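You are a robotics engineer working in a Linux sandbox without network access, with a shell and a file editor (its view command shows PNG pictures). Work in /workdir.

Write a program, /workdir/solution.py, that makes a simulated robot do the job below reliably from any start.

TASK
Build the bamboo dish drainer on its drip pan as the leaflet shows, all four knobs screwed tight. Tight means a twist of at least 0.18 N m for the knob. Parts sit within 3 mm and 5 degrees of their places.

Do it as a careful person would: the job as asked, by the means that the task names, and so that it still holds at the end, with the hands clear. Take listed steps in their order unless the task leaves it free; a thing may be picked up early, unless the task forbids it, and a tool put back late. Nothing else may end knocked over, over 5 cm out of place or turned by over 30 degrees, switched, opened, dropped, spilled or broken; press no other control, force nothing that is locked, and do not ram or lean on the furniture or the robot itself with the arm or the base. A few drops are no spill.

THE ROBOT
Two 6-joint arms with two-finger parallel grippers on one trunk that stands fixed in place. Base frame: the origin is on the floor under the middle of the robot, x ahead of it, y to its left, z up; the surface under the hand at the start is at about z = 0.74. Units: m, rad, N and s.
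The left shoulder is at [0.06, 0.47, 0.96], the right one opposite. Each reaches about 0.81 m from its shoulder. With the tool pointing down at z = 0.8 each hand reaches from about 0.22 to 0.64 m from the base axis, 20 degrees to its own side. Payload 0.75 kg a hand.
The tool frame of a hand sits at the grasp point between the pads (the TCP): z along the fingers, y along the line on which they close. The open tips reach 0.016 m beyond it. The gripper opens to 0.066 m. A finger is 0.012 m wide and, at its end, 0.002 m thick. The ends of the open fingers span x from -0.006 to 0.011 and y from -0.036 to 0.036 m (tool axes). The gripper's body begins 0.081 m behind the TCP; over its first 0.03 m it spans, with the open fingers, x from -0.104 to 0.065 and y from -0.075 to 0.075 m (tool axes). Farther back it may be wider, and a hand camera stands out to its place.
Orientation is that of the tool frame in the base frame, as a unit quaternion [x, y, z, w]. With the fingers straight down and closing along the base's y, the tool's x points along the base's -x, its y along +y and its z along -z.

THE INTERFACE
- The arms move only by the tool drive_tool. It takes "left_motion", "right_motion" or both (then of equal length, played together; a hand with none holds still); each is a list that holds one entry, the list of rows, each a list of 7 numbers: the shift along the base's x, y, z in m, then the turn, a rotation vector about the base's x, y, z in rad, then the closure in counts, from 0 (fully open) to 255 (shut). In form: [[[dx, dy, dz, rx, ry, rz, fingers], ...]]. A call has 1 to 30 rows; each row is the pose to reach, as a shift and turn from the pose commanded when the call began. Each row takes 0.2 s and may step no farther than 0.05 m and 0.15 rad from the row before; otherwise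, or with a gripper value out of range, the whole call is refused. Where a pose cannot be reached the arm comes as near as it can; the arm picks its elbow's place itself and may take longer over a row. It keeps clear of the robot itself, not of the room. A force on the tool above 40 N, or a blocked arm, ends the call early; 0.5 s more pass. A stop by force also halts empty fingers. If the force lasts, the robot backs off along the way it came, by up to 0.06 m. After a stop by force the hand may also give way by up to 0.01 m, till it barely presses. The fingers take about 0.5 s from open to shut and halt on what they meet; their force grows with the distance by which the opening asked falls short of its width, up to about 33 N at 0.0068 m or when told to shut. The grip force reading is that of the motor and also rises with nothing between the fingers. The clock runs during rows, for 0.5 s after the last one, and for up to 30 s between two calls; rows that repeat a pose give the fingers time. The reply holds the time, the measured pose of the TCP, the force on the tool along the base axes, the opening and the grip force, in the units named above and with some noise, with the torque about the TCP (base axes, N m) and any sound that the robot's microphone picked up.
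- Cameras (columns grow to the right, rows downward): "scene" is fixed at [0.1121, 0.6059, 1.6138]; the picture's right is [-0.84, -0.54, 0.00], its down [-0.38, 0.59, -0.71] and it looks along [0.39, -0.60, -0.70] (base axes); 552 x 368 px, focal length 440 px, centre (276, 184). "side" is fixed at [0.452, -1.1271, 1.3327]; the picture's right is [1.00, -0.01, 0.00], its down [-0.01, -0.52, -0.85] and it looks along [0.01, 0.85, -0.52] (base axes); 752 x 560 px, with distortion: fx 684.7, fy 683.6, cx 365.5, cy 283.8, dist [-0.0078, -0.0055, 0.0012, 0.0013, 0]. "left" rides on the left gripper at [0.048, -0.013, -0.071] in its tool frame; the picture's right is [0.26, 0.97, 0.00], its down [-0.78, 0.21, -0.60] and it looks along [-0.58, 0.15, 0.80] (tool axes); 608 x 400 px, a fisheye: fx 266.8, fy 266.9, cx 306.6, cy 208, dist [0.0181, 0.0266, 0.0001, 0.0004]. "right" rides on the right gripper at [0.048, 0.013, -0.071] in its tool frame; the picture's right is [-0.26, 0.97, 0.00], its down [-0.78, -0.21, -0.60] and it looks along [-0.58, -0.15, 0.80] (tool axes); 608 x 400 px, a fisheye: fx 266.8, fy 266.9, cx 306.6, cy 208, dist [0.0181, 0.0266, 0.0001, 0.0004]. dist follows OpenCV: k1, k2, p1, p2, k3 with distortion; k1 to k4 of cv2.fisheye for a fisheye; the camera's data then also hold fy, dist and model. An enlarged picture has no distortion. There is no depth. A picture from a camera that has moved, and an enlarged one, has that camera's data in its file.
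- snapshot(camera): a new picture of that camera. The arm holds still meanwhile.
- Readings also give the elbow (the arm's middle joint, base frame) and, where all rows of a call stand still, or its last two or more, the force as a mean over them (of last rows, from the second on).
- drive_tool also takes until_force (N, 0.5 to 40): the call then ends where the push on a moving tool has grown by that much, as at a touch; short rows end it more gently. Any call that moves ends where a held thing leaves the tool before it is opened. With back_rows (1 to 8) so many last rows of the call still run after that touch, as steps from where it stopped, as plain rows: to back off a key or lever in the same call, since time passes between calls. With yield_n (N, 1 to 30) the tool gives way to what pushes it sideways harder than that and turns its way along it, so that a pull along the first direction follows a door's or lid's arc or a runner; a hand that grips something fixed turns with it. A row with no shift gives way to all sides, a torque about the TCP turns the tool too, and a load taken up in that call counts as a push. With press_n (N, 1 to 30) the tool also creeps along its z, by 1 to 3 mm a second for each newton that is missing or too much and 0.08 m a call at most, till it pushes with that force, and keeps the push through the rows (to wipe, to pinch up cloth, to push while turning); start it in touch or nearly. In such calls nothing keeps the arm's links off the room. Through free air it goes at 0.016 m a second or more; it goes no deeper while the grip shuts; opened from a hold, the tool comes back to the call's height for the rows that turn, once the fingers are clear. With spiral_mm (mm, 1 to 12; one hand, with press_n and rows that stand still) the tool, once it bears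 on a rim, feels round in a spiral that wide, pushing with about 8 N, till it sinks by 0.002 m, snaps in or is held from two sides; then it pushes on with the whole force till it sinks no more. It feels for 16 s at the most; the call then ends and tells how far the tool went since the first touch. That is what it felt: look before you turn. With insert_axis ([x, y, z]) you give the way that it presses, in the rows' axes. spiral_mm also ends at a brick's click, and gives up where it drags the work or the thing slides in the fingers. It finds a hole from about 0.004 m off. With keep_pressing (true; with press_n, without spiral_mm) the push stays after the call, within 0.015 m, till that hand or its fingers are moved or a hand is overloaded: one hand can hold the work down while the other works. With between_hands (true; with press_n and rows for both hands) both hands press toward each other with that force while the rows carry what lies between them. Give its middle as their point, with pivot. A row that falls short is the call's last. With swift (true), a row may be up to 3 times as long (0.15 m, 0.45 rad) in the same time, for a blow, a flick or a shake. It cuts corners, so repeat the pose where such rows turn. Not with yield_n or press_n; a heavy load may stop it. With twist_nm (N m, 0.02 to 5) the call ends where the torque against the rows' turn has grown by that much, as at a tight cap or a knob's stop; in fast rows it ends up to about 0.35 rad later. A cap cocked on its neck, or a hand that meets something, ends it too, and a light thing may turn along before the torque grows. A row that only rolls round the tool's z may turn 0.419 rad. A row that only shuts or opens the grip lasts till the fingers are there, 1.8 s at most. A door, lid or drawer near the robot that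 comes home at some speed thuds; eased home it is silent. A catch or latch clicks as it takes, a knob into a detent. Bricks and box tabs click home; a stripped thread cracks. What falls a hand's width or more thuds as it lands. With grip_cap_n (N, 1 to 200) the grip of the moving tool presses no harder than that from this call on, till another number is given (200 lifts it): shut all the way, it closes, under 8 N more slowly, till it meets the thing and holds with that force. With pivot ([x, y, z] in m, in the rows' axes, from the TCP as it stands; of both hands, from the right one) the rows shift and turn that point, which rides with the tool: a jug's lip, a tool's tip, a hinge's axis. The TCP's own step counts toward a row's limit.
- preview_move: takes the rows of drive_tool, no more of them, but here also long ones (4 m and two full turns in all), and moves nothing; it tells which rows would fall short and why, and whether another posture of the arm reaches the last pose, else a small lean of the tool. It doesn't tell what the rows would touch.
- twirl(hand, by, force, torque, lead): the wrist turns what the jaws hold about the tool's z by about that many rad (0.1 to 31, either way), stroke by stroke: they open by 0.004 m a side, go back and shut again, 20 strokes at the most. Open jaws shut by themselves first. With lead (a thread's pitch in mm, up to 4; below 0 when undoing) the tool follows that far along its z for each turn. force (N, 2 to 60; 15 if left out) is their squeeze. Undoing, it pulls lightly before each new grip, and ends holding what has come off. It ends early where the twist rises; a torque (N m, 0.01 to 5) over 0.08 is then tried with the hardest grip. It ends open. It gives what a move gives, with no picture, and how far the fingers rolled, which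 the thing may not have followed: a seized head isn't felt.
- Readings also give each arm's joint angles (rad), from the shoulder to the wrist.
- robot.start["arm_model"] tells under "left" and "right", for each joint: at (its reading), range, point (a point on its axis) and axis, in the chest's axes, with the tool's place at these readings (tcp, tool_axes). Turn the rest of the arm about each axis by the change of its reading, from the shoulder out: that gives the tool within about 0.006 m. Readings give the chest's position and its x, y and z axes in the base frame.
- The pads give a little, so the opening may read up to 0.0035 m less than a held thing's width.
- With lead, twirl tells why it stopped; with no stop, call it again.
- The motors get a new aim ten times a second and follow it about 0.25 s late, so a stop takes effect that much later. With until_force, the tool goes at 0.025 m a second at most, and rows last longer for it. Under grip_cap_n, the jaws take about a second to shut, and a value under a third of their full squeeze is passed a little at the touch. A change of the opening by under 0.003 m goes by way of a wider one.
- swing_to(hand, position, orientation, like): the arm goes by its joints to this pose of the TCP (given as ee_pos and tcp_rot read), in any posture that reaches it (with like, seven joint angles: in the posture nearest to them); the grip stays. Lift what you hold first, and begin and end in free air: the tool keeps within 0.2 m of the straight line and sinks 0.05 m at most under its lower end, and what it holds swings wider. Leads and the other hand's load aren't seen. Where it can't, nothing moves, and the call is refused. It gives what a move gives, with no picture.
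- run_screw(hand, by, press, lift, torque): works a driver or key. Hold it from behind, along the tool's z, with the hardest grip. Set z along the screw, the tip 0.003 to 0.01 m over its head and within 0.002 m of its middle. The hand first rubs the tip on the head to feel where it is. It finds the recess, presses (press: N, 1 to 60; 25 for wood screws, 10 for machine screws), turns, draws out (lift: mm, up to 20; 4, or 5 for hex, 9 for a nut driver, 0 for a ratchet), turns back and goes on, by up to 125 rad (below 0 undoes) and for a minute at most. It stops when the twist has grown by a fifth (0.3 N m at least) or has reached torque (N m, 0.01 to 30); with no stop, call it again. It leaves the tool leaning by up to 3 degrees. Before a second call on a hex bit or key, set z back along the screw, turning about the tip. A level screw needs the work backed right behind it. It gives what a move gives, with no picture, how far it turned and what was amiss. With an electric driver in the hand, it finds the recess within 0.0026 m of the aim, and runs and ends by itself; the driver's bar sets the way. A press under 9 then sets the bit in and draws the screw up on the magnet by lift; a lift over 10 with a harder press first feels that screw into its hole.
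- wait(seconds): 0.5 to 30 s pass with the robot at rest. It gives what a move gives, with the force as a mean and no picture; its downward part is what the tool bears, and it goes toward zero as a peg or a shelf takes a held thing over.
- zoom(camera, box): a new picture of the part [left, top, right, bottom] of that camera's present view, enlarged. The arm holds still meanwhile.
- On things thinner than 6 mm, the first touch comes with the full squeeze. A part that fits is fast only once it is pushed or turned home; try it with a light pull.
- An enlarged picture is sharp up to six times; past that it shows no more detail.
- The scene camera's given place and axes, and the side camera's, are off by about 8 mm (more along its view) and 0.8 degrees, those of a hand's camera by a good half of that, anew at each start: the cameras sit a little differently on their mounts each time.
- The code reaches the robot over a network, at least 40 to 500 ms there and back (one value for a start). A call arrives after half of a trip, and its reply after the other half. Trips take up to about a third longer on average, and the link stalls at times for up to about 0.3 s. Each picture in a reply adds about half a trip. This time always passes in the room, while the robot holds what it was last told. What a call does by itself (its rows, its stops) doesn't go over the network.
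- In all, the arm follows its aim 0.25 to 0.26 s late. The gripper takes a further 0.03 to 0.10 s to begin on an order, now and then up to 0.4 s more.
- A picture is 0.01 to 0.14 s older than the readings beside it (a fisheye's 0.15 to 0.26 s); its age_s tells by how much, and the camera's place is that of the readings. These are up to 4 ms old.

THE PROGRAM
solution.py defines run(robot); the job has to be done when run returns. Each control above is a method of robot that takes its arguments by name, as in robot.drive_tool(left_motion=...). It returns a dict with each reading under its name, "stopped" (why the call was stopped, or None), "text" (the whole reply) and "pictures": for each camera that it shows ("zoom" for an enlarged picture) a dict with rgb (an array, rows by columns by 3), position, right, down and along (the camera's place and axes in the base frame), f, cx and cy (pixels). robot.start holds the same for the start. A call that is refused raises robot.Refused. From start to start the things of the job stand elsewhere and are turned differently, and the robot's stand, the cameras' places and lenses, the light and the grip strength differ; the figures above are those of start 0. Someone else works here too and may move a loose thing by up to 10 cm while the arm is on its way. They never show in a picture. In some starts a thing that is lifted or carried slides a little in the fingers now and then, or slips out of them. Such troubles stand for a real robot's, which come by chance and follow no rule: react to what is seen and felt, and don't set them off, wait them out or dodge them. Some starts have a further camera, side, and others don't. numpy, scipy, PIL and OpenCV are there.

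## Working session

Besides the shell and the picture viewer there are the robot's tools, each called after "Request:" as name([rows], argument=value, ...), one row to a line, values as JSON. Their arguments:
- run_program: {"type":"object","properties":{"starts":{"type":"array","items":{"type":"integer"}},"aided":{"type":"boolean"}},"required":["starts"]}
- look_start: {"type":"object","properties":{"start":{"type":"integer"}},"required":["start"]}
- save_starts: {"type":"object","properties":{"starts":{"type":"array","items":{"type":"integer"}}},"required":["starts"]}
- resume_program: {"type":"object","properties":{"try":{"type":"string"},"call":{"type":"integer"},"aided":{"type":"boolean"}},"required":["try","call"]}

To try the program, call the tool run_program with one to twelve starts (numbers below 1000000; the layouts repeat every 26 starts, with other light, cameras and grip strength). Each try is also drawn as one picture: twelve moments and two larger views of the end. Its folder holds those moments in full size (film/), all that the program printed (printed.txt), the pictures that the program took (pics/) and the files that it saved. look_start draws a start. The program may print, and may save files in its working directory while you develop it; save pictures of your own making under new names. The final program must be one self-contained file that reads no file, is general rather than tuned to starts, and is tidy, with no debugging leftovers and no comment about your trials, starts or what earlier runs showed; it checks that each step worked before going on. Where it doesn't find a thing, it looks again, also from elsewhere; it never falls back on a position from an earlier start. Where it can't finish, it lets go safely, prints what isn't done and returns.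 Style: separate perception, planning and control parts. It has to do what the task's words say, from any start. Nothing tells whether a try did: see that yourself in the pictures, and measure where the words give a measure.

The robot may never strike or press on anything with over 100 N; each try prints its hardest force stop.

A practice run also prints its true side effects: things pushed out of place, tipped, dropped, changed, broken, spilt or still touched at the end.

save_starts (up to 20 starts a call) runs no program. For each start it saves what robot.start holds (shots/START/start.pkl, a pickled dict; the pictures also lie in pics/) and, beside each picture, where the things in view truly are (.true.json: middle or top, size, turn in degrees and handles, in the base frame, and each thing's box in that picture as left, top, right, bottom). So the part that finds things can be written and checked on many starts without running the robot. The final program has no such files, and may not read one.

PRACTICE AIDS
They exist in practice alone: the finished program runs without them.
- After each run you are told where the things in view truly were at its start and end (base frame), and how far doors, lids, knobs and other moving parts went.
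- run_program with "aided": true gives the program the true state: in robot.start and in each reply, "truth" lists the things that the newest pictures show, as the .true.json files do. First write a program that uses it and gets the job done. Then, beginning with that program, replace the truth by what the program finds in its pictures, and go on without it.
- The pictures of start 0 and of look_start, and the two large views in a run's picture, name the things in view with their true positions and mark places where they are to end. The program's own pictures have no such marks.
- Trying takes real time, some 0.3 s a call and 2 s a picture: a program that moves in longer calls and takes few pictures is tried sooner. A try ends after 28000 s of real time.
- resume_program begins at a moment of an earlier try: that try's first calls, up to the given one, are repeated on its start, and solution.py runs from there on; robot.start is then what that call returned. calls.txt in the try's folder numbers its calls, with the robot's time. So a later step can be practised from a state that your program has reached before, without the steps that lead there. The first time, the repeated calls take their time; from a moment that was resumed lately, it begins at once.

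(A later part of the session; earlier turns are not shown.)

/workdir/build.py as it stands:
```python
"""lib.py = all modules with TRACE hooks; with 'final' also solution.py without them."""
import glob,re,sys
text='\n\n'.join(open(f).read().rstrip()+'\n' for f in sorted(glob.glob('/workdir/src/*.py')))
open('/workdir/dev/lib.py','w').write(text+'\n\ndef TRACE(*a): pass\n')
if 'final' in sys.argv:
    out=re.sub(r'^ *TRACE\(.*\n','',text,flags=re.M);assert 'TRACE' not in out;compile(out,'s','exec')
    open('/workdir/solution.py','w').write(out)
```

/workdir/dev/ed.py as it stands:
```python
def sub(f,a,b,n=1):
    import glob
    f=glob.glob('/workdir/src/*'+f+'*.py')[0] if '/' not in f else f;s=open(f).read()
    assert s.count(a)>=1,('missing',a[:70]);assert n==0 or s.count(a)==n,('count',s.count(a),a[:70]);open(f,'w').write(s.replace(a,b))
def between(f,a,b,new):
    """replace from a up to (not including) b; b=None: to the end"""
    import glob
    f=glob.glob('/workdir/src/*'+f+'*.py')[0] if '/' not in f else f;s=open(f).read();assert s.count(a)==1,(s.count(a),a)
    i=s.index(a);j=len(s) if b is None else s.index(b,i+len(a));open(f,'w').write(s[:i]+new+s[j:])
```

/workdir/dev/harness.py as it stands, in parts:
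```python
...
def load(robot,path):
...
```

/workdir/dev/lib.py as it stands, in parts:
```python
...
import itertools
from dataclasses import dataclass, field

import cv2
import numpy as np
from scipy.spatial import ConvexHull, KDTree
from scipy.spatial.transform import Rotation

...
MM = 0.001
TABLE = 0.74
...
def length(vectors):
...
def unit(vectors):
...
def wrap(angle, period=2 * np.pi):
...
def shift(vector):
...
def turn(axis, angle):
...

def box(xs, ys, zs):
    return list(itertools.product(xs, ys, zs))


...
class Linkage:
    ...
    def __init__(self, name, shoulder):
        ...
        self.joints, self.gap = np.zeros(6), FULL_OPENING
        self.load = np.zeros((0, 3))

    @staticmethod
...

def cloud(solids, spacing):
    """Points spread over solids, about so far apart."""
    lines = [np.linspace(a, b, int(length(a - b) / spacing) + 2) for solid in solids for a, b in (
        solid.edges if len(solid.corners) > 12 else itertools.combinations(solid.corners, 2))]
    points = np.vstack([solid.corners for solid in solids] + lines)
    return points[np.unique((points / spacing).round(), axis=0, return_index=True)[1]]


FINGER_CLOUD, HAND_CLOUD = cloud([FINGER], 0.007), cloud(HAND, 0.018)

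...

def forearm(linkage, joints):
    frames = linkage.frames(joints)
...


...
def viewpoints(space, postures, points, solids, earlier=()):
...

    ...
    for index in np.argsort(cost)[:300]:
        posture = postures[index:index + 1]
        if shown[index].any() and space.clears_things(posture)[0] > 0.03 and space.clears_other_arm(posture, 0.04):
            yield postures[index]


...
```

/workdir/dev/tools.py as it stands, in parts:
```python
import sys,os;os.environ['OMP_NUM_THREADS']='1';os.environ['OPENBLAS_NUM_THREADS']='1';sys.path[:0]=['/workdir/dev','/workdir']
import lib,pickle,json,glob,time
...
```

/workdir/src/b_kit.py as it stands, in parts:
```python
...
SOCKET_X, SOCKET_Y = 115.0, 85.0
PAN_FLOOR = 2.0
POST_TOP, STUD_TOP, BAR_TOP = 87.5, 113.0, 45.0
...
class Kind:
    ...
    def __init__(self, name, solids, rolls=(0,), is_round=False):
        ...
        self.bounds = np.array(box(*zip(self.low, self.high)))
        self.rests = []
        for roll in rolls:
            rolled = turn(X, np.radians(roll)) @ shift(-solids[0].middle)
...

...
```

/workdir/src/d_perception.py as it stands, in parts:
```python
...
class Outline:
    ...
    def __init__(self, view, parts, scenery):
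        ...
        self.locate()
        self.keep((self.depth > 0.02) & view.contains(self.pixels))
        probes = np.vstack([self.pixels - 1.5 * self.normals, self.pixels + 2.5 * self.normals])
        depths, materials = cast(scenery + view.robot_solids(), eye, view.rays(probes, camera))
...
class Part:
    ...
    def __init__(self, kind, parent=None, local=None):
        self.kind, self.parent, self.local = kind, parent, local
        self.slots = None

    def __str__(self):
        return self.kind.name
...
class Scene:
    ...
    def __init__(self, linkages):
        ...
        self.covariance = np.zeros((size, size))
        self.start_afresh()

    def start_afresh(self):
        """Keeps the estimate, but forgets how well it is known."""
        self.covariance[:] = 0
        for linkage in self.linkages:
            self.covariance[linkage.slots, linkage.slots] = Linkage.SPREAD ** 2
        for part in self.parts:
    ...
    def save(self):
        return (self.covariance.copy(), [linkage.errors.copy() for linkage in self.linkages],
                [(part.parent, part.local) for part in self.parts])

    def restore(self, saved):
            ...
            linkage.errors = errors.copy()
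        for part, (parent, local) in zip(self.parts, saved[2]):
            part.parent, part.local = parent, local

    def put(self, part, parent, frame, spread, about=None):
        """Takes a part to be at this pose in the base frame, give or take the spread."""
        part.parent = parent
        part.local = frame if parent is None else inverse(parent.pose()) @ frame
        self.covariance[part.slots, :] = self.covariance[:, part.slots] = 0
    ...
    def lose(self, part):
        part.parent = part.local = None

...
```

View /workdir/pics/m1.png

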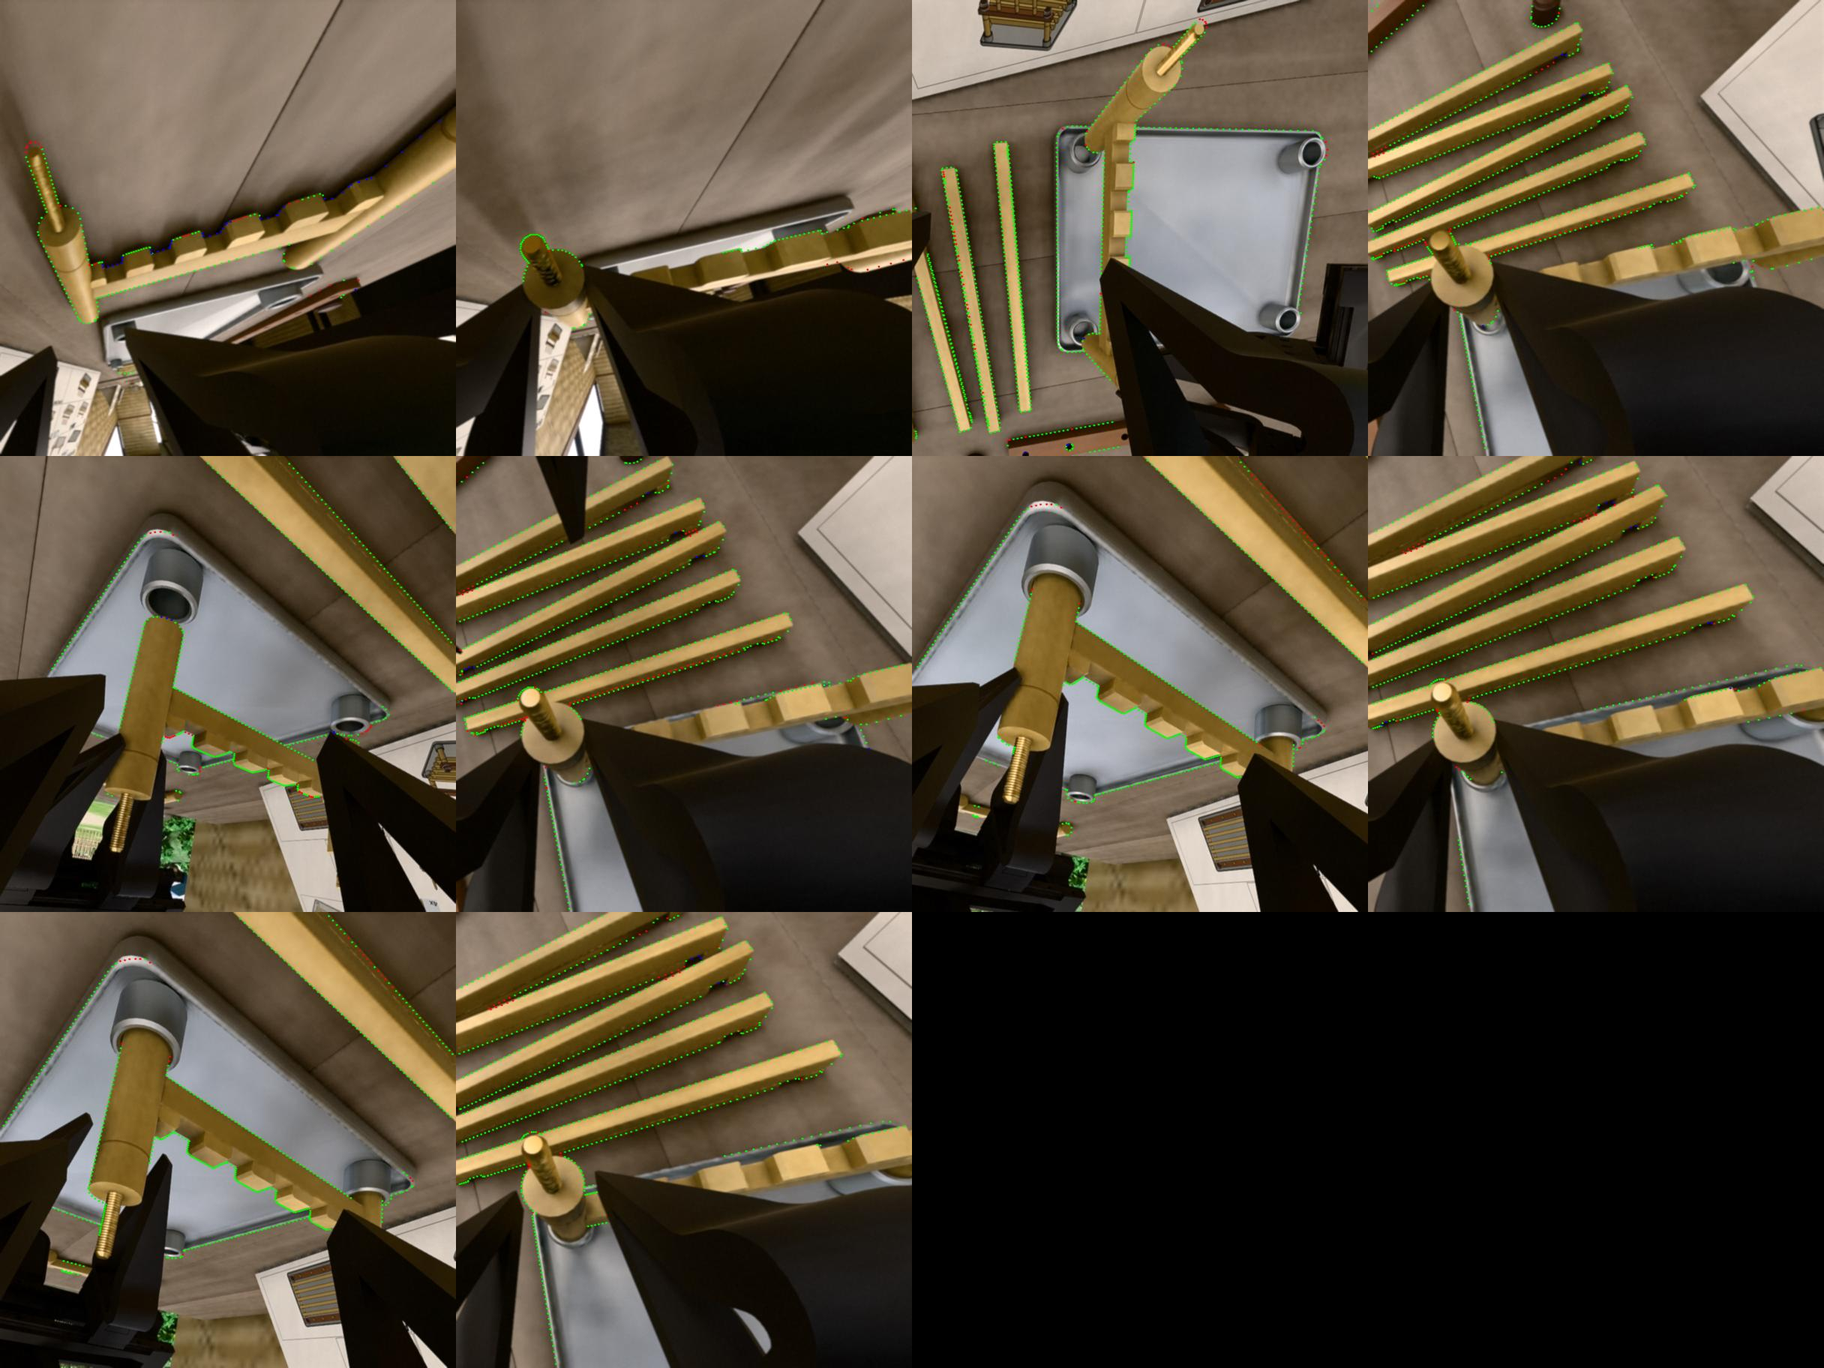

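```bash
cd /workdir && cat > /tmp/e.py <<'E'
import sys;sys.path.insert(0,'/workdir/dev')
from ed import *
sub('a_geo',"from scipy.spatial import ConvexHull, KDTree","from scipy.spatial import ConvexHull\nfrom scipy.spatial.distance import cdist")
sub('a_geo',"from dataclasses import dataclass, field","from dataclasses import dataclass\nfrom functools import cached_property")
sub('a_geo','''def box(xs, ys, zs):''','''def cloud(solids, spacing):
    """Points spread over solids, about so far apart."""
    lines = [np.linspace(a, b, int(length(a - b) / spacing) + 2) for solid in solids for a, b in (
        solid.edges if len(solid.corners) > 12 else itertools.combinations(solid.corners, 2))]
    points = np.vstack([solid.corners for solid in solids] + lines)
    return points[np.unique((points / spacing).round(), axis=0, return_index=True)[1]]


def box(xs, ys, zs):''')
sub('b_kit',"PAN_FLOOR = 2.0","PAN_FLOOR = 3.7")
sub('b_kit',"""        self.rests = []
""","""        self.cloud = cloud(solids, 0.008)
        self.spins = turn(Z, np.linspace(0, 2 * np.pi, 16 if is_round else 2, endpoint=False))
        self.rests = []
""")
open('/workdir/src/b_kit.py','a').write('''

class Seat:
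    """A part's place on the pan. Its key points meet their counterparts when it is still entry above that place."""

    def __init__(self, kind, place, entry, keys=(0,), yaw=0.0):
        self.kind, self.entry = kind, entry * MM
        self.local = shift(np.array(place) * MM) @ turn(Z, yaw)
        self.keys = np.outer(keys, X) * MM


ENDS, SIDES = (-SOCKET_X, SOCKET_X), (-SOCKET_Y, SOCKET_Y)
DECK = PAN_FLOOR + POST_TOP + RAIL_TOP
LEAFLET = [
    [Seat(FRAME, (x, 0, PAN_FLOOR), 26 - PAN_FLOOR, SIDES, np.pi / 2) for x in ENDS],
    [Seat(SLAT, (0, k * SLAT_PITCH, PAN_FLOOR + BAR_TOP - SLAT_NOTCH), 12.3, ENDS) for k in range(-2, 3)],
    [Seat(kind, (0, y, DECK - RAIL_TOP), STUD_TOP - POST_TOP, ENDS) for kind, y in zip((SHORT_RAIL, LONG_RAIL), SIDES)],
    [Seat(KNOB, (x, y, DECK), STUD_TOP - POST_TOP - RAIL_TOP) for x in ENDS for y in SIDES],
    [Seat(LONG_PEG, (x, SOCKET_Y, DECK - TENON), TENON) for x in LONG_PEG_HOLES],
    [Seat(SHORT_PEG, (x, -SOCKET_Y, DECK - TENON), TENON) for x in SHORT_PEG_HOLES],
]
''')
between('e_space','def cloud(','FINGER_CLOUD, HAND','')
between('e_space','def forearm(','# ====','''def hand_balls(gap):
    """Centres and radii of balls that cover the hand."""
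    fingers = [(2, side * (gap / MM / 2 + y), z, radius) for side in (-1, 1)
               for y, z, radius in ((2, 10, 7), (6, -4, 13), (10, -22, 20), (13, -50, 28))]
    balls = np.array(fingers + [(0, -55, -85, 32), (0, 0, -85, 32), (0, 55, -85, 32), (42, 0, -85, 33), (-95, 0, -116, 40),
                                (-55, 0, -116, 40), (-5, 0, -125, 45), (-5, 0, -175, 45)]) * MM
    return balls[:, :3], balls[:, 3]


class Space:
    """Tells where an arm, with its load, has room: above the relief and away from the other arm."""

    def __init__(self, scene, linkage):
        self.linkage = linkage
        self.loads = {each: np.zeros((0, 3)) for each in scene.linkages}
        carried = [part for part in scene.parts if part.parent in scene.linkages]
        self.loads.update({part.parent: transform(part.local, part.kind.cloud) for part in carried})
        self.relief = Relief(scene.solids(carried) + scene.fixtures)
        other = scene.other(linkage)
        self.other_balls = self.balls(other, other.joints[None])

    def balls(self, linkage, postures):
        frames = linkage.frames(postures)
        (centres, radii), load = hand_balls(linkage.gap), self.loads[linkage][::5]
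        forearm = np.linspace(frames[:, 2, :3, 3], frames[:, 3, :3, 3], 7, axis=1)
        return (np.concatenate([transform(frames[:, -1], np.vstack([centres, load])), forearm], 1),
                np.r_[radii, [0.003] * len(load), [0.05] * 7])

    def clearance(self, postures):
        points = np.vstack([hand_cloud(self.linkage.gap), self.loads[self.linkage]])
        above = self.relief.clearance(transform(self.linkage.pose(postures), points), 1)
        (centres, radii), (other_centres, other_radii) = self.balls(self.linkage, postures), self.other_balls
        apart = (cdist(centres.reshape(-1, 3), other_centres[0]) - other_radii).min(1).reshape(len(postures), -1)
        return np.minimum(above, (apart - radii).min(1))

    def path(self, goal):
        """The lowest clear path of postures from where the arm is to the goal, or None."""
        start = self.linkage.joints
        for rise in sorted(itertools.product((0, 0.08, 0.18, 0.32, 0.5), repeat=2), key=sum):
            corners = [start] + [np.clip(joints + angle * np.array([0, -1, 0, 0, 0.7, 0]), JOINT_LOW, JOINT_HIGH)
                                 for joints, angle in zip((start, goal), rise) if angle] + [goal]
            path = np.vstack([start] + [
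                np.linspace(a, b, int((abs(a - b) / (0.03, 0.03, 0.04, 0.08, 0.08, 0.1)).max()) + 2)[1:]
                for a, b in itertools.pairwise(corners)])
            places, room = self.linkage.pose(path)[:, :3, 3], self.clearance(path)
            wanted = np.minimum(*(room[end] + length(places - places[end]) / 4 for end in (0, -1)))
            if room[-1] > -0.005 and (room > np.minimum(wanted - 0.003, 0.02)).all():
                return path[1:]
        return None


''')
sub('e_space',"""        posture = postures[index:index + 1]
        if shown[index].any() and space.clears_things(posture)[0] > 0.03 and space.clears_other_arm(posture, 0.04):""","""        if shown[index].any() and space.clearance(postures[index, None])[0] > 0.035:""")
sub('c_kin',"""        self.load = np.zeros((0, 3))
""","")
sub('d_per',"""        self.slots = None

    def __str__""","""        self.slots = self.seat = None

    def __str__""")
sub('d_per',"""        self.start_afresh()

    def start_afresh""","""        self.start_afresh()
        self.fixtures, self.table = [], None

    def other(self, linkage):
        return self.linkages[linkage is self.linkages[0]]

    def start_afresh""")
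sub('d_per',"""        part.parent = parent
        part.local = frame if""","""        part.parent, part.seat = parent, None
        part.local = frame if""")
sub('d_per',"part.parent = part.local = None","part.parent = part.local = part.seat = None")
sub('d_per',"[(part.parent, part.local) for part in self.parts]","[(part.parent, part.local, part.seat) for part in self.parts]")
sub('d_per',"""        for part, (parent, local) in zip(self.parts, saved[2]):
            part.parent, part.local = parent, local""","""        for part, state in zip(self.parts, saved[2]):
            part.parent, part.local, part.seat = state""")
sub('d_per',"""        self.keep((self.depth > 0.02) & view.contains(self.pixels))
""","""        rays = view.rays(self.pixels, camera) * self.depth[:, None]
        grazing = (unit(rays)[:, 2] > -0.3) & (length(rays) > 0.17)
        self.keep((self.depth > 0.02) & view.contains(self.pixels) & ~grazing)
""")
open('/workdir/src/d_perception.py','a').write('''

def map_surroundings(scene, views):
    """Finds the table's edges, and marks the leaflet behind the pan and the robot's own stand as things to avoid."""
    layer = Chart(views, height=0).layer(("table",), 0)
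    taken = np.zeros_like(layer)
    for part in scene.located():
        taken[Chart.cells_under(transform(part.pose(), part.kind.bounds))] = 1
    layer = np.maximum(layer, taken)
    row, column = Chart.cells(scene.pan.middle())

    def run_of_table(profile):
        return np.argmax(np.r_[profile, 0] < 0.3)

    near = row - run_of_table(layer[row::-1, max(column - 200, 0):column + 200].mean(1))
    across = layer[near:row].mean(0)
    right, left = column - run_of_table(across[column::-1]), column + run_of_table(across[column:])
    far = transform(scene.pan.pose(), PAN.corners)[:, 0].max() + 0.01
    scene.table = Chart.LOW + np.array([(near, right), (row, left)]) * Chart.CELL
    scene.table[1, 0] = far
    leaflet = Solid(box((0, 300), (-300, 300), (0,)) + box((200, 300), (-300, 300), (330,)), "steel")
    stand = Solid(box((-100, 170), (-620, 620), (0, 100)), "robot")
    scene.fixtures = [(leaflet, shift([far, scene.pan.middle()[1], TABLE])), (stand, shift(TABLE * Z))]
''')
E
python3 /tmp/e.py
cat > src/f_grasps.py <<'E'
# ======================================================================================
# Planning: grasps
# ======================================================================================

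OPENING = 0.012
APPROACH = 0.045


def grasps_at(point, facing, depth, width, tilts, cost=0.0):
    """(tool pose, width, cost) of grasps about a point, given in millimetres.

    Untilted, they come down the z axis of facing and close along its y axis; the tips reach depth below the point.
    """
    result = []
    for tilt, flip in itertools.product(np.radians(tilts), (0, np.pi)):
        beyond = np.clip((depth - 4.5 * abs(np.sin(tilt))) / max(np.cos(tilt), 0.1), 0, depth) * MM
        tool = (shift(np.array(point) * MM) @ facing @ turn(Y, np.pi + tilt) @ turn(Z, flip)
                @ shift([-FINGER_MIDDLE * bool(tilt), 0, beyond - FINGER_TIP]))
        result.append((tool, width * MM, cost + tilt ** 2))
    return result


class Grasps:
    """Ways to hold a part: for each, the tool's poses in the part's frame, one for each of the part's spins."""

    def __init__(self, spins, grasps):
        tools, self.widths, self.costs = map(np.array, zip(*grasps))
        self.tools = spins @ tools[:, None]

    @cached_property
    def balls(self):
        return np.concatenate([transform(tools, hand_balls(width + OPENING)[0])
                               for tools, width in zip(self.tools, self.widths)])

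    @cached_property
    def mutual_room(self):
        return self.leave_room(self)

    def leave_room(self, others):
        """Which of these grasps leave room for which of the others, by a second hand."""
        radii = hand_balls(0)[1]
        free = np.ones((len(self.balls), len(others.balls)), bool)
        for a, b in itertools.product(range(len(radii)), repeat=2):
            free &= cdist(self.balls[:, a], others.balls[:, b]) > 1.3 * (radii[a] + radii[b])
        return free


def bar_grasps(width, height):
    result = []
    for x, quarter in itertools.product(range(0, 91, 30), range(4)):
        across, down = (height, width) if quarter % 2 else (width, height)
        result += grasps_at((x, 0, height / 2), turn(X, quarter * np.pi / 2), down / 2 - 2.5, across,
                            range(-36, 37, 12), (x / 80) ** 2)
    return result


def peg_grasps(height):
    return (grasps_at((0, 0, height - 22), np.eye(4), 8, 13, (0, 15, 30))
            + grasps_at((0, 0, height - 22), np.eye(4), 4.6, 13, (45, 55, 65, 90))
            + grasps_at((0, 0, 22), np.eye(4), 4.6, 13, (90, 120), 0.5))


def knob_grasps():
    return (grasps_at((0, 0, 8), np.eye(4), 5, 27.8, (0, 18, 36))
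            + grasps_at((0, 0, 7), turn(X, np.pi), 5, 27.8, (0, 18, 36)))


GRASPS = {kind: Grasps(kind.spins, grasps) for kind, grasps in (
    (FRAME, grasps_at((SOCKET_Y, 0, 70), turn(Z, np.pi / 2), 8, 20, (-60, -52, -45, 45, 52, 60))),
    (SLAT, bar_grasps(12, 16)), (LONG_RAIL, bar_grasps(22, 14)), (SHORT_RAIL, bar_grasps(22, 14)),
    (KNOB, knob_grasps()), (LONG_PEG, peg_grasps(113)), (SHORT_PEG, peg_grasps(78)))}


def hand_is_clear(relief, tools, width, allowance=0.0):
    points = hand_cloud(width + OPENING)
    wide = (points[:, 2] < -0.06).astype(int)
    return np.concatenate([relief.clearance(transform(some, points), wide)
                           for some in np.array_split(tools, len(tools) // 500 + 1)]) > -allowance


def strain(linkage, tools, allowance=0.0):
    """A cost for working at these tool poses, which grows near the joints' limits and is infinite out of reach."""
    costs = np.full(tools.shape[:-2], np.inf)
    near = length(tools[..., :3, 3] - WRIST_TO_TOOL * tools[..., :3, 2] - linkage.shoulder) < 0.61
    near &= tools[..., 2, 2] < 0.1
    slack = np.minimum(linkage.slack(tools[near]), linkage.slack(shift(APPROACH * Z) @ tools[near]))
    costs[near] = np.where(slack > -allowance, 0.6 * np.exp(-np.maximum(slack, 0) / 0.12), np.inf)
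    return costs


def grasp_costs(linkage, relief, frames, grasps, lenient=False):
    """The cost of each grasp and spin on a part in each of the poses, infinite where it can't be made."""
    tools = frames[:, None, None] @ grasps.tools
    costs = strain(linkage, tools, 0.045 * lenient)
    for width in np.unique(grasps.widths):
        chosen = np.isfinite(costs) & (grasps.widths == width)[:, None]
        costs[chosen] += np.where(hand_is_clear(relief, tools[chosen], width, 0.0025 * lenient), 0, np.inf)
    return costs + grasps.costs[:, None] / 2


def unfit_to_seat(kind, grasps):
    """A knob can only be screwed on by a hand that holds it along its axis."""
    tools = grasps.tools[:, 0]
    askew = (tools[:, 2, 2] > -0.995) | (length(tools[:, :2, 3] + 0.01 * tools[:, :2, 2]) > 0.003)
    return np.where(askew & (kind is KNOB), np.inf, 0)[:, None]


def least(costs):
    """The least of an array of costs, and its index."""
    return (costs.min(), np.unravel_index(costs.argmin(), costs.shape)) if costs.size else (np.inf, None)


# ======================================================================================
# Planning: how a part gets to its goal
# ======================================================================================

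REGRASP_COST, HANDOVER_COST, SLIDE_COST, CLEARING_COST = 2.0, 2.0, 2.5, 2.5


@dataclass
class Hold:
    """A hand's grasp: the tool's pose in the part's frame, and the width between the fingers."""
    linkage: Linkage
    tool: np.ndarray
    width: float


@dataclass
class Leg:
    """Where a held part is carried next: to one of the goals, to the other hand's hold, or else onto the table."""
    cost: float
    frame: np.ndarray = None
    goal: int = None
    taker: Hold = None


def on_table(scene, points, margin):
    low, high = scene.table
    return ((points[..., :2] > low + margin) & (points[..., :2] < high - (0, margin))).all((-1, -2))


def table_spots(scene, relief, kind, count=160):
    """Poses in which a part can be put aside."""
    if kind in PEGS:
        taken = np.array([part.local[:2, 3] for part in scene.parts if part.parent is scene.block] + [(1, 1)])
        return np.reshape([scene.block.pose() @ local for _, local in PEGS_IN_BLOCK
                           if scene.block.located and length(taken - local[:2, 3]).min() > 0.01], (-1, 4, 4))
    x, y, yaw = np.random.default_rng(0).uniform((*scene.table[0], 0), (*scene.table[1], 2 * np.pi), (6000, 3)).T
    frames = flat_pose(x, y, yaw) @ kind.rests[0]
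    frames = frames[on_table(scene, transform(frames, kind.bounds), 0.035)]
    points = transform(frames, kind.cloud[::2]) * (1, 1, 0) + (TABLE + 0.007) * Z
    return frames[relief.clearance(points, 1) > 0][:count]


def meeting_poses(scene, kind):
    """Poses above the table, midway between the arms, in which a part can change hands."""
    cube = pose(Rotation.create_group("O").as_matrix())
    turns = np.concatenate([turn(axis, np.pi / 4) @ cube for axis in (0 * X, X, Y, Z)]) @ shift(-kind.middle)
    x = max(scene.table[0, 0] + 0.09, 0.38)
    return np.concatenate([shift([x, 0, TABLE + height]) @ turns for height in (0.17, 0.28)])


class Router:
    """Finds the cheapest way of a part to one of its goal poses: in one grasp, or regrasped on the table or in the air."""

    def __init__(self, scene, part, goals, fees, seating):
        self.scene, self.part, self.goals, self.seating = scene, part, goals, seating
        self.fees = np.reshape(fees, (-1, 1, 1))
        self.grasps = GRASPS[part.kind]
        self.relief = Relief(scene.solids([part]) + scene.fixtures)
        self.to_go = {linkage: self.goal_costs(linkage, self.grasps).min((0, 2), initial=np.inf)
                      for linkage in scene.linkages}
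        self.spots = self.meetings = self.from_spots = self.from_meetings = None

    def goal_costs(self, linkage, grasps, lenient=False):
        costs = grasp_costs(linkage, self.relief, self.goals, grasps, lenient) + self.fees
        return costs + unfit_to_seat(self.part.kind, grasps) if self.seating else costs

    def allow_regrasps(self):
        self.spots = table_spots(self.scene, self.relief, self.part.kind)
        self.meetings = meeting_poses(self.scene, self.part.kind)
        hands = self.scene.linkages
        at_spots, at_meetings = ({hand: grasp_costs(hand, self.relief, frames, self.grasps) for hand in hands}
                                 for frames in (self.spots, self.meetings))
        for _ in range(3):
            self.from_spots = REGRASP_COST + np.min(
                [(at_spots[hand].min(2) + self.to_go[hand]).min(1) for hand in hands], 0)
            self.from_meetings = {hand: at_meetings[hand] + self.to_go[hand][:, None] + HANDOVER_COST
                                  + self.meetings[:, 2, 3, None, None] - TABLE for hand in hands}
            for hand in hands:
                by_table = (at_spots[hand].min(2) + self.from_spots[:, None]).min(0, initial=np.inf)
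                by_air = (at_meetings[hand] + self.takeovers(hand, self.grasps, self.grasps.mutual_room)).min((0, 2))
                self.to_go[hand] = np.min([self.to_go[hand], by_table, by_air], 0)

    def takeovers(self, giver, grasps, room):
        """For each meeting and grasp of the giver, the least cost from there on for the other hand."""
        onward = self.from_meetings[self.scene.other(giver)].reshape(len(self.meetings), -1)
        costs = [np.where(room[:, np.isfinite(row)], row[np.isfinite(row)], np.inf).min(1, initial=np.inf)
                 for row in onward]
        return np.reshape(costs, (-1, *grasps.tools.shape[:2]))

    def pick(self):
        """The cost of the whole way, and the hold with which it begins."""
        best = np.inf, None
        for linkage in self.scene.linkages:
            costs = grasp_costs(linkage, self.relief, self.part.pose()[None], self.grasps)[0]
            cost, index = least(costs + self.to_go[linkage][:, None])
            if cost < best[0]:
                best = cost, Hold(linkage, self.grasps.tools[index], self.grasps.widths[index[0]])
        return best

    def leg(self):
        """The next leg for the part as it now sits in the hand."""
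        hand, spins = self.part.parent, self.part.kind.spins
        held = Grasps(spins, [(inverse(self.part.local), hand.gap + 0.0015, 0)])
        cost, index = least(self.goal_costs(hand, held, True))
        if np.isfinite(cost):
            return Leg(cost, self.goals[index[0]] @ spins[index[2]], goal=index[0])
        if self.spots is None:
            self.allow_regrasps()
        best = Leg(np.inf)
        cost, index = least(grasp_costs(hand, self.relief, self.spots, held, True) + self.from_spots[:, None, None])
        if cost < best.cost:
            best = Leg(cost, self.spots[index[0]] @ spins[index[2]])
        room, taker = held.leave_room(self.grasps), self.scene.other(hand)
        cost, index = least(grasp_costs(hand, self.relief, self.meetings, held, True) + self.takeovers(hand, held, room))
        if cost < best.cost:
            onward = self.from_meetings[taker][index[0]]
            _, grasp = least(np.where(room[index[2]].reshape(onward.shape), onward, np.inf))
            best = Leg(cost, self.meetings[index[0]] @ spins[index[2]],
                       taker=Hold(taker, self.grasps.tools[grasp], self.grasps.widths[grasp[0]]))
        return best


def seating_router(scene, part, seats):
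    """Goals of the wrong kind cost infinitely much."""
    goals = scene.pan.pose() @ np.array([seat.local for seat in seats])
    return Router(scene, part, goals, [0 if seat.kind is part.kind else np.inf for seat in seats], True)


def clearing_router(scene, part, sweep):
    """Routes a part out of the pan's way, and if it can out of the strip in which the pan is likely to move later."""
    tray = Solid(box((-165, 165), (-135, 135), (0, 2)), "steel")
    relief = Relief(scene.solids([part]) + scene.fixtures + [(tray, frame) for frame in sweep])
    goals = table_spots(scene, relief, part.kind, 300)
    points = transform(goals, part.kind.cloud[::4])
    in_strip = ((points[..., 0] < scene.table[0, 0] + 0.27) & (points[..., 1] < 0.3)
                & (points[..., 1] > scene.block.middle()[1])).any(1)
    return Router(scene, part, goals, in_strip + length(goals[:, :3, 3] - part.middle()), False)


def best_pick(routers):
    """Of several parts' routers the one with the cheapest way, with its first hold; None where there is no way."""
    for regrasping in (False, True):
        ranked = []
        for router in routers:
            if regrasping:
                router.allow_regrasps()
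            ranked.append((*router.pick(), router))
            if regrasping and ranked[-1][0] < 2 * HANDOVER_COST:
                break
        cost, hold, router = min(ranked, key=lambda item: item[0], default=(np.inf, None, None))
        if np.isfinite(cost):
            return router, hold
    return None


# ======================================================================================
# Planning: where the pan should stand
# ======================================================================================

@dataclass
class Slide:
    """A move of the pan over the table: the hold on it, its poses on the way, and the parts in that way."""
    hold: Hold
    sweep: np.ndarray
    blockers: list


def pan_grasps(scene):
    """Ways to hold the pan by the topmost of what stands on it."""
    built = [part for part in scene.parts if part.seat]
    grasps = []
    for y in SIDES:
        if any(part.kind in RAILS and part.local[1, 3] * y > 0 for part in built):
            for x in range(-80, 81, 40):
                grasps += grasps_at((x, y, DECK - 7), np.eye(4), 7, 22, range(-45, 46, 15))
            continue
        for x, facing in itertools.product(ENDS, KNOB.spins):
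            if any(part.kind is FRAME and part.local[0, 3] * x > 0 for part in built):
                grasps += grasps_at((x, y, PAN_FLOOR + 74), facing, 8, 20, (0, 20, 40))
            else:
                grasps += grasps_at((x, y, 21), facing, 6, 30, (0, 20, 36))
    return Grasps(np.eye(4)[None], grasps)


def clear_on_pan(scene, local, grasps):
    """The tool's poses in the pan's frame for the grasps on a part there, and which of them have room."""
    relief = Relief([(solid, part.pose()) for part in scene.group(scene.pan) for solid in part.kind.solids])
    tools = local @ grasps.tools
    return tools, np.array([hand_is_clear(relief, scene.pan.pose() @ spins, width)
                            for spins, width in zip(tools, grasps.widths)])


def work_costs(scene, stations, seats, parts):
    """Roughly what it costs to fill each of the seats with the pan at each of the stations."""
    result = np.full((len(seats), len(stations)), np.inf)
    for linkage, kind in itertools.product(scene.linkages, {seat.kind for seat in seats}):
        grasps = GRASPS[kind]
        fetching = np.full(len(grasps.costs), HANDOVER_COST + 0.8)
        for part in (part for part in parts if part.kind is kind):
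            relief = Relief(scene.solids([part]))
            fetching = np.minimum(fetching, grasp_costs(linkage, relief, part.pose()[None], grasps)[0].min(1))
        base = (fetching + grasps.costs / 2)[:, None] + unfit_to_seat(kind, grasps) + np.zeros(len(kind.spins))
        for row, seat in zip(result, seats):
            if seat.kind is kind:
                tools, clear = clear_on_pan(scene, seat.local, grasps)
                clear &= np.isfinite(base) & (tools[..., 2, 2] < -0.3)
                costs = strain(linkage, stations[:, None] @ tools[clear], -0.04) + base[clear]
                np.minimum(row, costs.min(1, initial=np.inf), out=row)
    return result


def touches_pan(frames, part, margin):
    """For a stack of the pan's poses, whether it comes within the margin of the part."""
    points = transform(inverse(frames), transform(part.pose(), part.kind.cloud[::3]))
    return (abs(points[..., :2]) < PAN.high[:2] + margin).all(-1).any(-1)


def plan_slide(scene, seats, parts, home_yaw, forced):
    """The slide that makes filling the seats cheapest, or None where the pan had better stay or can't be moved."""
    here = scene.pan.pose()
    start = np.array([*here[:2, 3], home_yaw + wrap(heading(here) - home_yaw)])
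    stations = []
    for yaw in home_yaw + np.radians((-20, -10, 0, 10, 20)):
        nearest = scene.table[0, 0] + 0.006 - transform(turn(Z, yaw), PAN.corners)[:, 0].min()
        stations += itertools.product(np.arange(nearest, start[0] + 0.03, 0.03), np.arange(-0.36, 0.37, 0.03), [yaw])
    stations = np.array([start] + stations)
    sweeps = flat_pose(*np.linspace(start, stations, 9).T)
    usable = on_table(scene, transform(sweeps[:, -1], PAN.corners), 0)
    usable &= ~touches_pan(sweeps[:, 2:], scene.block, 0.02).any(1)
    usable[0] = True
    sweeps, moves = sweeps[usable], stations[usable] - start

    loose = [part for part in scene.located() if part.parent is None and part.kind in GRASPS]
    blocked = np.reshape([touches_pan(sweeps[:, 1:], part, 0.006).any(1) | touches_pan(sweeps[:, -1], part, 0.015)
                          for part in loose], (-1, len(sweeps)))
    grasps = pan_grasps(scene)
    tools, clear = clear_on_pan(scene, np.eye(4), grasps)
    tools, widths, fees = tools[clear], grasps.widths[clear[:, 0]], grasps.costs[clear[:, 0]]
    levers = (here @ tools)[:, :2, 3] - start[:2]
    fees = fees + 5 * abs(unit(moves[:, :2]) @ (levers[:, ::-1] * (1, -1)).T)
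    holding = np.stack([strain(linkage, sweeps[:, ::4, None] @ tools).max(1) + fees for linkage in scene.linkages], 1)
    moving = SLIDE_COST + holding.min((1, 2)) + CLEARING_COST * blocked.sum(0) + abs(moves) @ (0, 2, 2)
    moving[0] = np.inf if forced else 0
    work = work_costs(scene, sweeps[:, -1], seats, parts)
    total = moving + np.minimum(work, SLIDE_COST + HANDOVER_COST).sum(0) + 20 * moves[:, 0]
    cost, (station,) = least(np.where(np.isfinite(work).any(0), total, np.inf))
    if station == 0 or np.isinf(cost):
        return None
    _, (hand, grasp) = least(holding[station])
    return Slide(Hold(scene.linkages[hand], tools[grasp], widths[grasp]), sweeps[station],
                 [part for part, row in zip(loose, blocked) if row[station]])
E
cat > dev/sim.py <<'E'
"""Kinematic dry run of the planner on survey data or on layouts from the truth files."""
from tools import *
def from_survey(n):
    s,V,tr=load_survey('/workdir/runs/010_start%s'%n);f='/workdir/runs/010_start%s/scene2.pkl'%n
    if not os.path.exists(f):
        calibrate(s,V);map_surroundings(s,V);pickle.dump(([l.errors for l in s.linkages],[p.local for p in s.parts],s.table,[(x.corners/MM,x.material,F) for x,F in s.fixtures]),open(f,'wb'))
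    E,P,s.table,fx=pickle.load(open(f,'rb'));s.fixtures=[(Solid(c,m),F) for c,m,F in fx]
    for l,e in zip(s.linkages,E): l.errors=e
    for p,l in zip(s.parts,P): p.local=l
    if s.pan.pose()[:2,1]@(1,-.3)<0: s.pan.local=s.pan.local@turn(Z,np.pi)
    return s
def xy(F): return '(%.2f,%.2f,%d)'%(F[0,3],F[1,3],np.degrees(heading(F)))
def gd(T): return '%d/%d'%(abs(T[0,3]+.012*T[0,2])*1e3,np.degrees(np.arccos(min(1,-T[2,2]))).round())
def carry(s,router,hold,seats,log):
    p=router.part;txt=p.kind.name.split()[0][:5]
    for _ in range(5):
        p.parent=hold.linkage;p.local=inverse(hold.tool);hold.linkage.gap=hold.width-.0015;txt+=':'+hold.linkage.name[0].upper()+gd(hold.tool)
        leg=router.leg();assert leg.frame is not None
        if not leg.taker: break
        hold=leg.taker
    if leg.goal is not None and seats: p.parent=s.pan;p.local=inverse(s.pan.pose())@leg.frame;p.seat=seats[leg.goal]
    else: p.parent=None;p.local=leg.frame;txt+='>'+xy(leg.frame)
    log.append(txt)
def dry(s):
    log=['pan'+xy(s.pan.pose()),'table',str(s.table.round(2).ravel())];yaw=heading(s.pan.pose())
    for stage in LEAFLET:
        fresh=True
        for it in range(25):
            seats=[x for x in stage if not any(p.seat is x for p in s.parts)]
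            if not seats: break
            parts=[p for p in s.parts if not p.seat and any(x.kind is p.kind for x in seats)]
            plan=None if fresh else best_pick([seating_router(s,p,seats) for p in parts])
            if plan: carry(s,*plan,seats,log);continue
            sl=plan_slide(s,seats,parts,yaw,not fresh)
            if sl is None and not fresh: return log+['STUCK']
            fresh=False
            if sl:
                for b in sl.blockers:
                    plan=best_pick([clearing_router(s,b,sl.sweep)])
                    if not plan: return log+['CANNOT CLEAR '+str(b)]
                    carry(s,*plan,None,log)
                s.pan.local=sl.sweep[-1];log.append('SLIDE:'+sl.hold.linkage.name[0].upper()+xy(sl.sweep[-1]))
        else: return log+['LOOP']
    return log
if __name__=='__main__':
    for n in sys.argv[1:]:
        s=from_survey(n);t=time.time();print(n,' '.join(dry(s)),'t %.0f'%(time.time()-t),flush=True)
E
python3 build.py; cd dev; (python3 sim.py 0 1 2 3 4 5 > /tmp/a.txt 2>&1 &  python3 sim.py 6 7 8 9 21 22 >/tmp/b.txt 2>&1; wait); cat /tmp/a.txt /tmp/b.txt
```

```text
0 pan(0.65,-0.14,-89) table [ 0.35 -0.8   0.78  0.9 ] three:R0/0>(0.49,-0.63,-50) SLIDE:R(0.53,-0.15,-89) end:R85/45 SLIDE:R(0.53,-0.15,-89) SLIDE:R(0.53,-0.15,-89) SLIDE:R(0.53,-0.15,-89) SLIDE:R(0.53,-0.15,-89) SLIDE:R(0.53,-0.15,-89) SLIDE:R(0.53,-0.15,-89) SLIDE:R(0.53,-0.15,-89) SLIDE:R(0.53,-0.15,-89) SLIDE:R(0.53,-0.15,-89) SLIDE:R(0.53,-0.15,-89) SLIDE:R(0.53,-0.15,-89) SLIDE:R(0.53,-0.15,-89) SLIDE:R(0.53,-0.15,-89) SLIDE:R(0.53,-0.15,-89) SLIDE:R(0.53,-0.15,-89) SLIDE:R(0.53,-0.15,-89) SLIDE:R(0.53,-0.15,-89) SLIDE:R(0.53,-0.15,-89) SLIDE:R(0.53,-0.15,-89) SLIDE:R(0.53,-0.15,-89) SLIDE:R(0.53,-0.15,-89) SLIDE:R(0.53,-0.15,-89) SLIDE:R(0.53,-0.15,-89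) LOOP t 12
1 pan(0.58,-0.19,-92) table [ 0.31 -0.84  0.71  0.9 ] SLIDE:R(0.55,-0.18,-92) SLIDE:R(0.55,-0.18,-92) SLIDE:R(0.55,-0.18,-92) SLIDE:R(0.55,-0.18,-92) SLIDE:R(0.55,-0.18,-92) SLIDE:R(0.55,-0.18,-92) SLIDE:R(0.55,-0.18,-92) SLIDE:R(0.55,-0.18,-92) SLIDE:R(0.55,-0.18,-92) SLIDE:R(0.55,-0.18,-92) SLIDE:R(0.55,-0.18,-92) SLIDE:R(0.55,-0.18,-92) SLIDE:R(0.55,-0.18,-92) SLIDE:R(0.55,-0.18,-92) SLIDE:R(0.55,-0.18,-92) SLIDE:R(0.55,-0.18,-92) SLIDE:R(0.55,-0.18,-92) SLIDE:R(0.55,-0.18,-92) SLIDE:R(0.55,-0.18,-92) SLIDE:R(0.55,-0.18,-92) SLIDE:R(0.55,-0.18,-92) SLIDE:R(0.55,-0.18,-92) SLIDE:R(0.55,-0.18,-92) SLIDE:R(0.55,-0.18,-92) LOOP t 23
2 pan(0.53,-0.16,-96) table [ 0.25 -0.8   0.67  0.9 ] end:R85/45 end:R85/52 slat:R62/24 slat:R88/36 slat:L32/36:R32/24 slat:L32/36:R32/24 slat:L2/12>(0.41,0.07,84) slat:R2/24 three:R0/0 four-:L0/0>(0.38,0.10,-125) four-:R28/24 SLIDE:R(0.40,-0.21,-106) knob:L0/18>(0.41,0.00,10) knob:R0/0 knob:L0/18>(0.41,0.00,-169) knob:R0/0 knob:R0/18>(0.47,-0.65,-6) knob:R0/0 knob:R0/18>(0.47,-0.65,128) knob:R0/0 long:R0/0 long:R0/0 long:R0/0 long:R0/15 short:R0/0 short:R0/0 short:R0/0 t 11
3 pan(0.57,-0.09,-87) table [ 0.31 -0.75  0.69  0.65] end:R85/45 SLIDE:R(0.55,-0.09,-87) SLIDE:R(0.55,-0.09,-87) SLIDE:R(0.55,-0.09,-87) SLIDE:R(0.55,-0.09,-87) SLIDE:R(0.55,-0.09,-87) SLIDE:R(0.55,-0.09,-87) SLIDE:R(0.55,-0.09,-87) SLIDE:R(0.55,-0.09,-87) SLIDE:R(0.55,-0.09,-87) SLIDE:R(0.55,-0.09,-87) SLIDE:R(0.55,-0.09,-87) SLIDE:R(0.55,-0.09,-87) SLIDE:R(0.55,-0.09,-87) SLIDE:R(0.55,-0.09,-87) SLIDE:R(0.55,-0.09,-87) SLIDE:R(0.55,-0.09,-87) SLIDE:R(0.55,-0.09,-87) SLIDE:R(0.55,-0.09,-87) SLIDE:R(0.55,-0.09,-87) SLIDE:R(0.55,-0.09,-87) SLIDE:R(0.55,-0.09,-87) SLIDE:R(0.55,-0.09,-87) SLIDE:R(0.55,-0.09,-87) LOOP t 15
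4 pan(0.59,-0.21,-91) table [ 0.31 -0.85  0.71  0.48] three:R0/0>(0.49,-0.65,-2) SLIDE:R(0.42,-0.21,-91) end:R85/45 SLIDE:R(0.42,-0.21,-91) SLIDE:R(0.42,-0.21,-91) SLIDE:R(0.42,-0.21,-91) SLIDE:R(0.42,-0.21,-91) SLIDE:R(0.42,-0.21,-91) SLIDE:R(0.42,-0.21,-91) SLIDE:R(0.42,-0.21,-91) SLIDE:R(0.42,-0.21,-91) SLIDE:R(0.42,-0.21,-91) SLIDE:R(0.42,-0.21,-91) SLIDE:R(0.42,-0.21,-91) SLIDE:R(0.42,-0.21,-91) SLIDE:R(0.42,-0.21,-91) SLIDE:R(0.42,-0.21,-91) SLIDE:R(0.42,-0.21,-91) SLIDE:R(0.42,-0.21,-91) SLIDE:R(0.42,-0.21,-91) SLIDE:R(0.42,-0.21,-91) SLIDE:R(0.42,-0.21,-91) SLIDE:R(0.42,-0.21,-91) SLIDE:R(0.42,-0.21,-91) SLIDE:R(0.42,-0.21,-91) SLIDE:R(0.42,-0.21,-91) LOOP t 7
5 pan(0.58,-0.09,174) table [ 0.31 -0.75  0.74  0.58] end:R85/45 SLIDE:L(0.55,-0.06,174) SLIDE:R(0.55,-0.06,174) SLIDE:R(0.55,-0.06,174) SLIDE:R(0.55,-0.06,174) SLIDE:R(0.55,-0.06,174) SLIDE:R(0.55,-0.06,174) SLIDE:R(0.55,-0.06,174) SLIDE:R(0.55,-0.06,174) SLIDE:R(0.55,-0.06,174) SLIDE:R(0.55,-0.06,174) SLIDE:R(0.55,-0.06,174) SLIDE:R(0.55,-0.06,174) SLIDE:R(0.55,-0.06,174) SLIDE:R(0.55,-0.06,174) SLIDE:R(0.55,-0.06,174) SLIDE:R(0.55,-0.06,174) SLIDE:R(0.55,-0.06,174) SLIDE:R(0.55,-0.06,174) SLIDE:R(0.55,-0.06,174) SLIDE:R(0.55,-0.06,174) SLIDE:R(0.55,-0.06,174) SLIDE:R(0.55,-0.06,174) SLIDE:R(0.55,-0.06,174) LOOP t 16
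6 pan(0.58,-0.10,-95) table [ 0.31 -0.75  0.71  0.68] SLIDE:R(0.59,-0.09,-95) SLIDE:R(0.59,-0.09,-95) SLIDE:R(0.59,-0.09,-95) SLIDE:R(0.59,-0.09,-95) SLIDE:R(0.59,-0.09,-95) SLIDE:R(0.59,-0.09,-95) SLIDE:R(0.59,-0.09,-95) SLIDE:R(0.59,-0.09,-95) SLIDE:R(0.59,-0.09,-95) SLIDE:R(0.59,-0.09,-95) SLIDE:R(0.59,-0.09,-95) SLIDE:R(0.59,-0.09,-95) SLIDE:R(0.59,-0.09,-95) SLIDE:R(0.59,-0.09,-95) SLIDE:R(0.59,-0.09,-95) SLIDE:R(0.59,-0.09,-95) SLIDE:R(0.59,-0.09,-95) SLIDE:R(0.59,-0.09,-95) SLIDE:R(0.59,-0.09,-95) SLIDE:R(0.59,-0.09,-95) SLIDE:R(0.59,-0.09,-95) SLIDE:R(0.59,-0.09,-95) SLIDE:R(0.59,-0.09,-95) SLIDE:R(0.59,-0.09,-95) LOOP t 20
7 pan(0.61,-0.10,-92) table [ 0.35 -0.75  0.74  0.56] end:R85/60:L85/45 SLIDE:R(0.62,-0.09,-92) SLIDE:R(0.62,-0.09,-92) SLIDE:R(0.62,-0.09,-92) SLIDE:R(0.62,-0.09,-92) SLIDE:R(0.62,-0.09,-92) SLIDE:R(0.62,-0.09,-92) SLIDE:R(0.62,-0.09,-92) SLIDE:R(0.62,-0.09,-92) SLIDE:R(0.62,-0.09,-92) SLIDE:R(0.62,-0.09,-92) SLIDE:R(0.62,-0.09,-92) SLIDE:R(0.62,-0.09,-92) SLIDE:R(0.62,-0.09,-92) SLIDE:R(0.62,-0.09,-92) SLIDE:R(0.62,-0.09,-92) SLIDE:R(0.62,-0.09,-92) SLIDE:R(0.62,-0.09,-92) SLIDE:R(0.62,-0.09,-92) SLIDE:R(0.62,-0.09,-92) SLIDE:R(0.62,-0.09,-92) SLIDE:R(0.62,-0.09,-92) SLIDE:R(0.62,-0.09,-92) SLIDE:R(0.62,-0.09,-92) LOOP t 12
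8 pan(0.60,-0.04,-92) table [ 0.36 -0.7   0.72  0.67] end:R85/45:L85/45 SLIDE:R(0.57,-0.06,-92) SLIDE:R(0.57,-0.06,-92) SLIDE:R(0.57,-0.06,-92) SLIDE:R(0.57,-0.06,-92) SLIDE:R(0.57,-0.06,-92) SLIDE:R(0.57,-0.06,-92) SLIDE:R(0.57,-0.06,-92) SLIDE:R(0.57,-0.06,-92) SLIDE:R(0.57,-0.06,-92) SLIDE:R(0.57,-0.06,-92) SLIDE:R(0.57,-0.06,-92) SLIDE:R(0.57,-0.06,-92) SLIDE:R(0.57,-0.06,-92) SLIDE:R(0.57,-0.06,-92) SLIDE:R(0.57,-0.06,-92) SLIDE:R(0.57,-0.06,-92) SLIDE:R(0.57,-0.06,-92) SLIDE:R(0.57,-0.06,-92) SLIDE:R(0.57,-0.06,-92) SLIDE:R(0.57,-0.06,-92) SLIDE:R(0.57,-0.06,-92) SLIDE:R(0.57,-0.06,-92) SLIDE:R(0.57,-0.06,-92) LOOP t 10
9 pan(0.56,0.01,-88) table [ 0.31 -0.65  0.68  0.68] end:R85/45 end:R85/45:L85/45 three:R2/12>(0.49,-0.36,23) knob:L0/0>(0.39,0.39,-130) SLIDE:R(0.43,0.00,-88) slat:L0/0 slat:L2/12 slat:L2/12 slat:L2/24 slat:L2/24 three:R0/0 four-:L57/12 knob:L0/0 knob:L0/0 knob:L0/0>(0.47,0.47,50) SLIDE:L(0.43,0.27,-88) knob:L0/0 knob:L0/0 SLIDE:L(0.43,0.00,-88) long:R2/15 long:R3/30 long:R0/45 long:R0/45 short:R0/0 short:R0/0 short:R2/15 t 6
21 pan(0.61,-0.12,-87) table [ 0.31 -0.75  0.74  0.64] end:R85/45:L85/45 SLIDE:R(0.61,-0.12,-87) SLIDE:R(0.61,-0.12,-87) SLIDE:R(0.61,-0.12,-87) SLIDE:R(0.61,-0.12,-87) SLIDE:R(0.61,-0.12,-87) SLIDE:R(0.61,-0.12,-87) SLIDE:R(0.61,-0.12,-87) SLIDE:R(0.61,-0.12,-87) SLIDE:R(0.61,-0.12,-87) SLIDE:R(0.61,-0.12,-87) SLIDE:R(0.61,-0.12,-87) SLIDE:R(0.61,-0.12,-87) SLIDE:R(0.61,-0.12,-87) SLIDE:R(0.61,-0.12,-87) SLIDE:R(0.61,-0.12,-87) SLIDE:R(0.61,-0.12,-87) SLIDE:R(0.61,-0.12,-87) SLIDE:R(0.61,-0.12,-87) SLIDE:R(0.61,-0.12,-87) SLIDE:R(0.61,-0.12,-87) SLIDE:R(0.61,-0.12,-87) SLIDE:R(0.61,-0.12,-87) SLIDE:R(0.61,-0.12,-87) LOOP t 19
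22 pan(0.61,-0.17,-90) table [ 0.35 -0.8   0.73  0.9 ] end:R85/52 SLIDE:R(0.59,-0.18,-90) SLIDE:R(0.59,-0.18,-90) SLIDE:R(0.59,-0.18,-90) SLIDE:R(0.59,-0.18,-90) SLIDE:R(0.59,-0.18,-90) SLIDE:R(0.59,-0.18,-90) SLIDE:R(0.59,-0.18,-90) SLIDE:R(0.59,-0.18,-90) SLIDE:R(0.59,-0.18,-90) SLIDE:R(0.59,-0.18,-90) SLIDE:R(0.59,-0.18,-90) SLIDE:R(0.59,-0.18,-90) SLIDE:R(0.59,-0.18,-90) SLIDE:R(0.59,-0.18,-90) SLIDE:R(0.59,-0.18,-90) SLIDE:R(0.59,-0.18,-90) SLIDE:R(0.59,-0.18,-90) SLIDE:R(0.59,-0.18,-90) SLIDE:R(0.59,-0.18,-90) SLIDE:R(0.59,-0.18,-90) SLIDE:R(0.59,-0.18,-90) SLIDE:R(0.59,-0.18,-90) SLIDE:R(0.59,-0.18,-90) LOOP t 16
```

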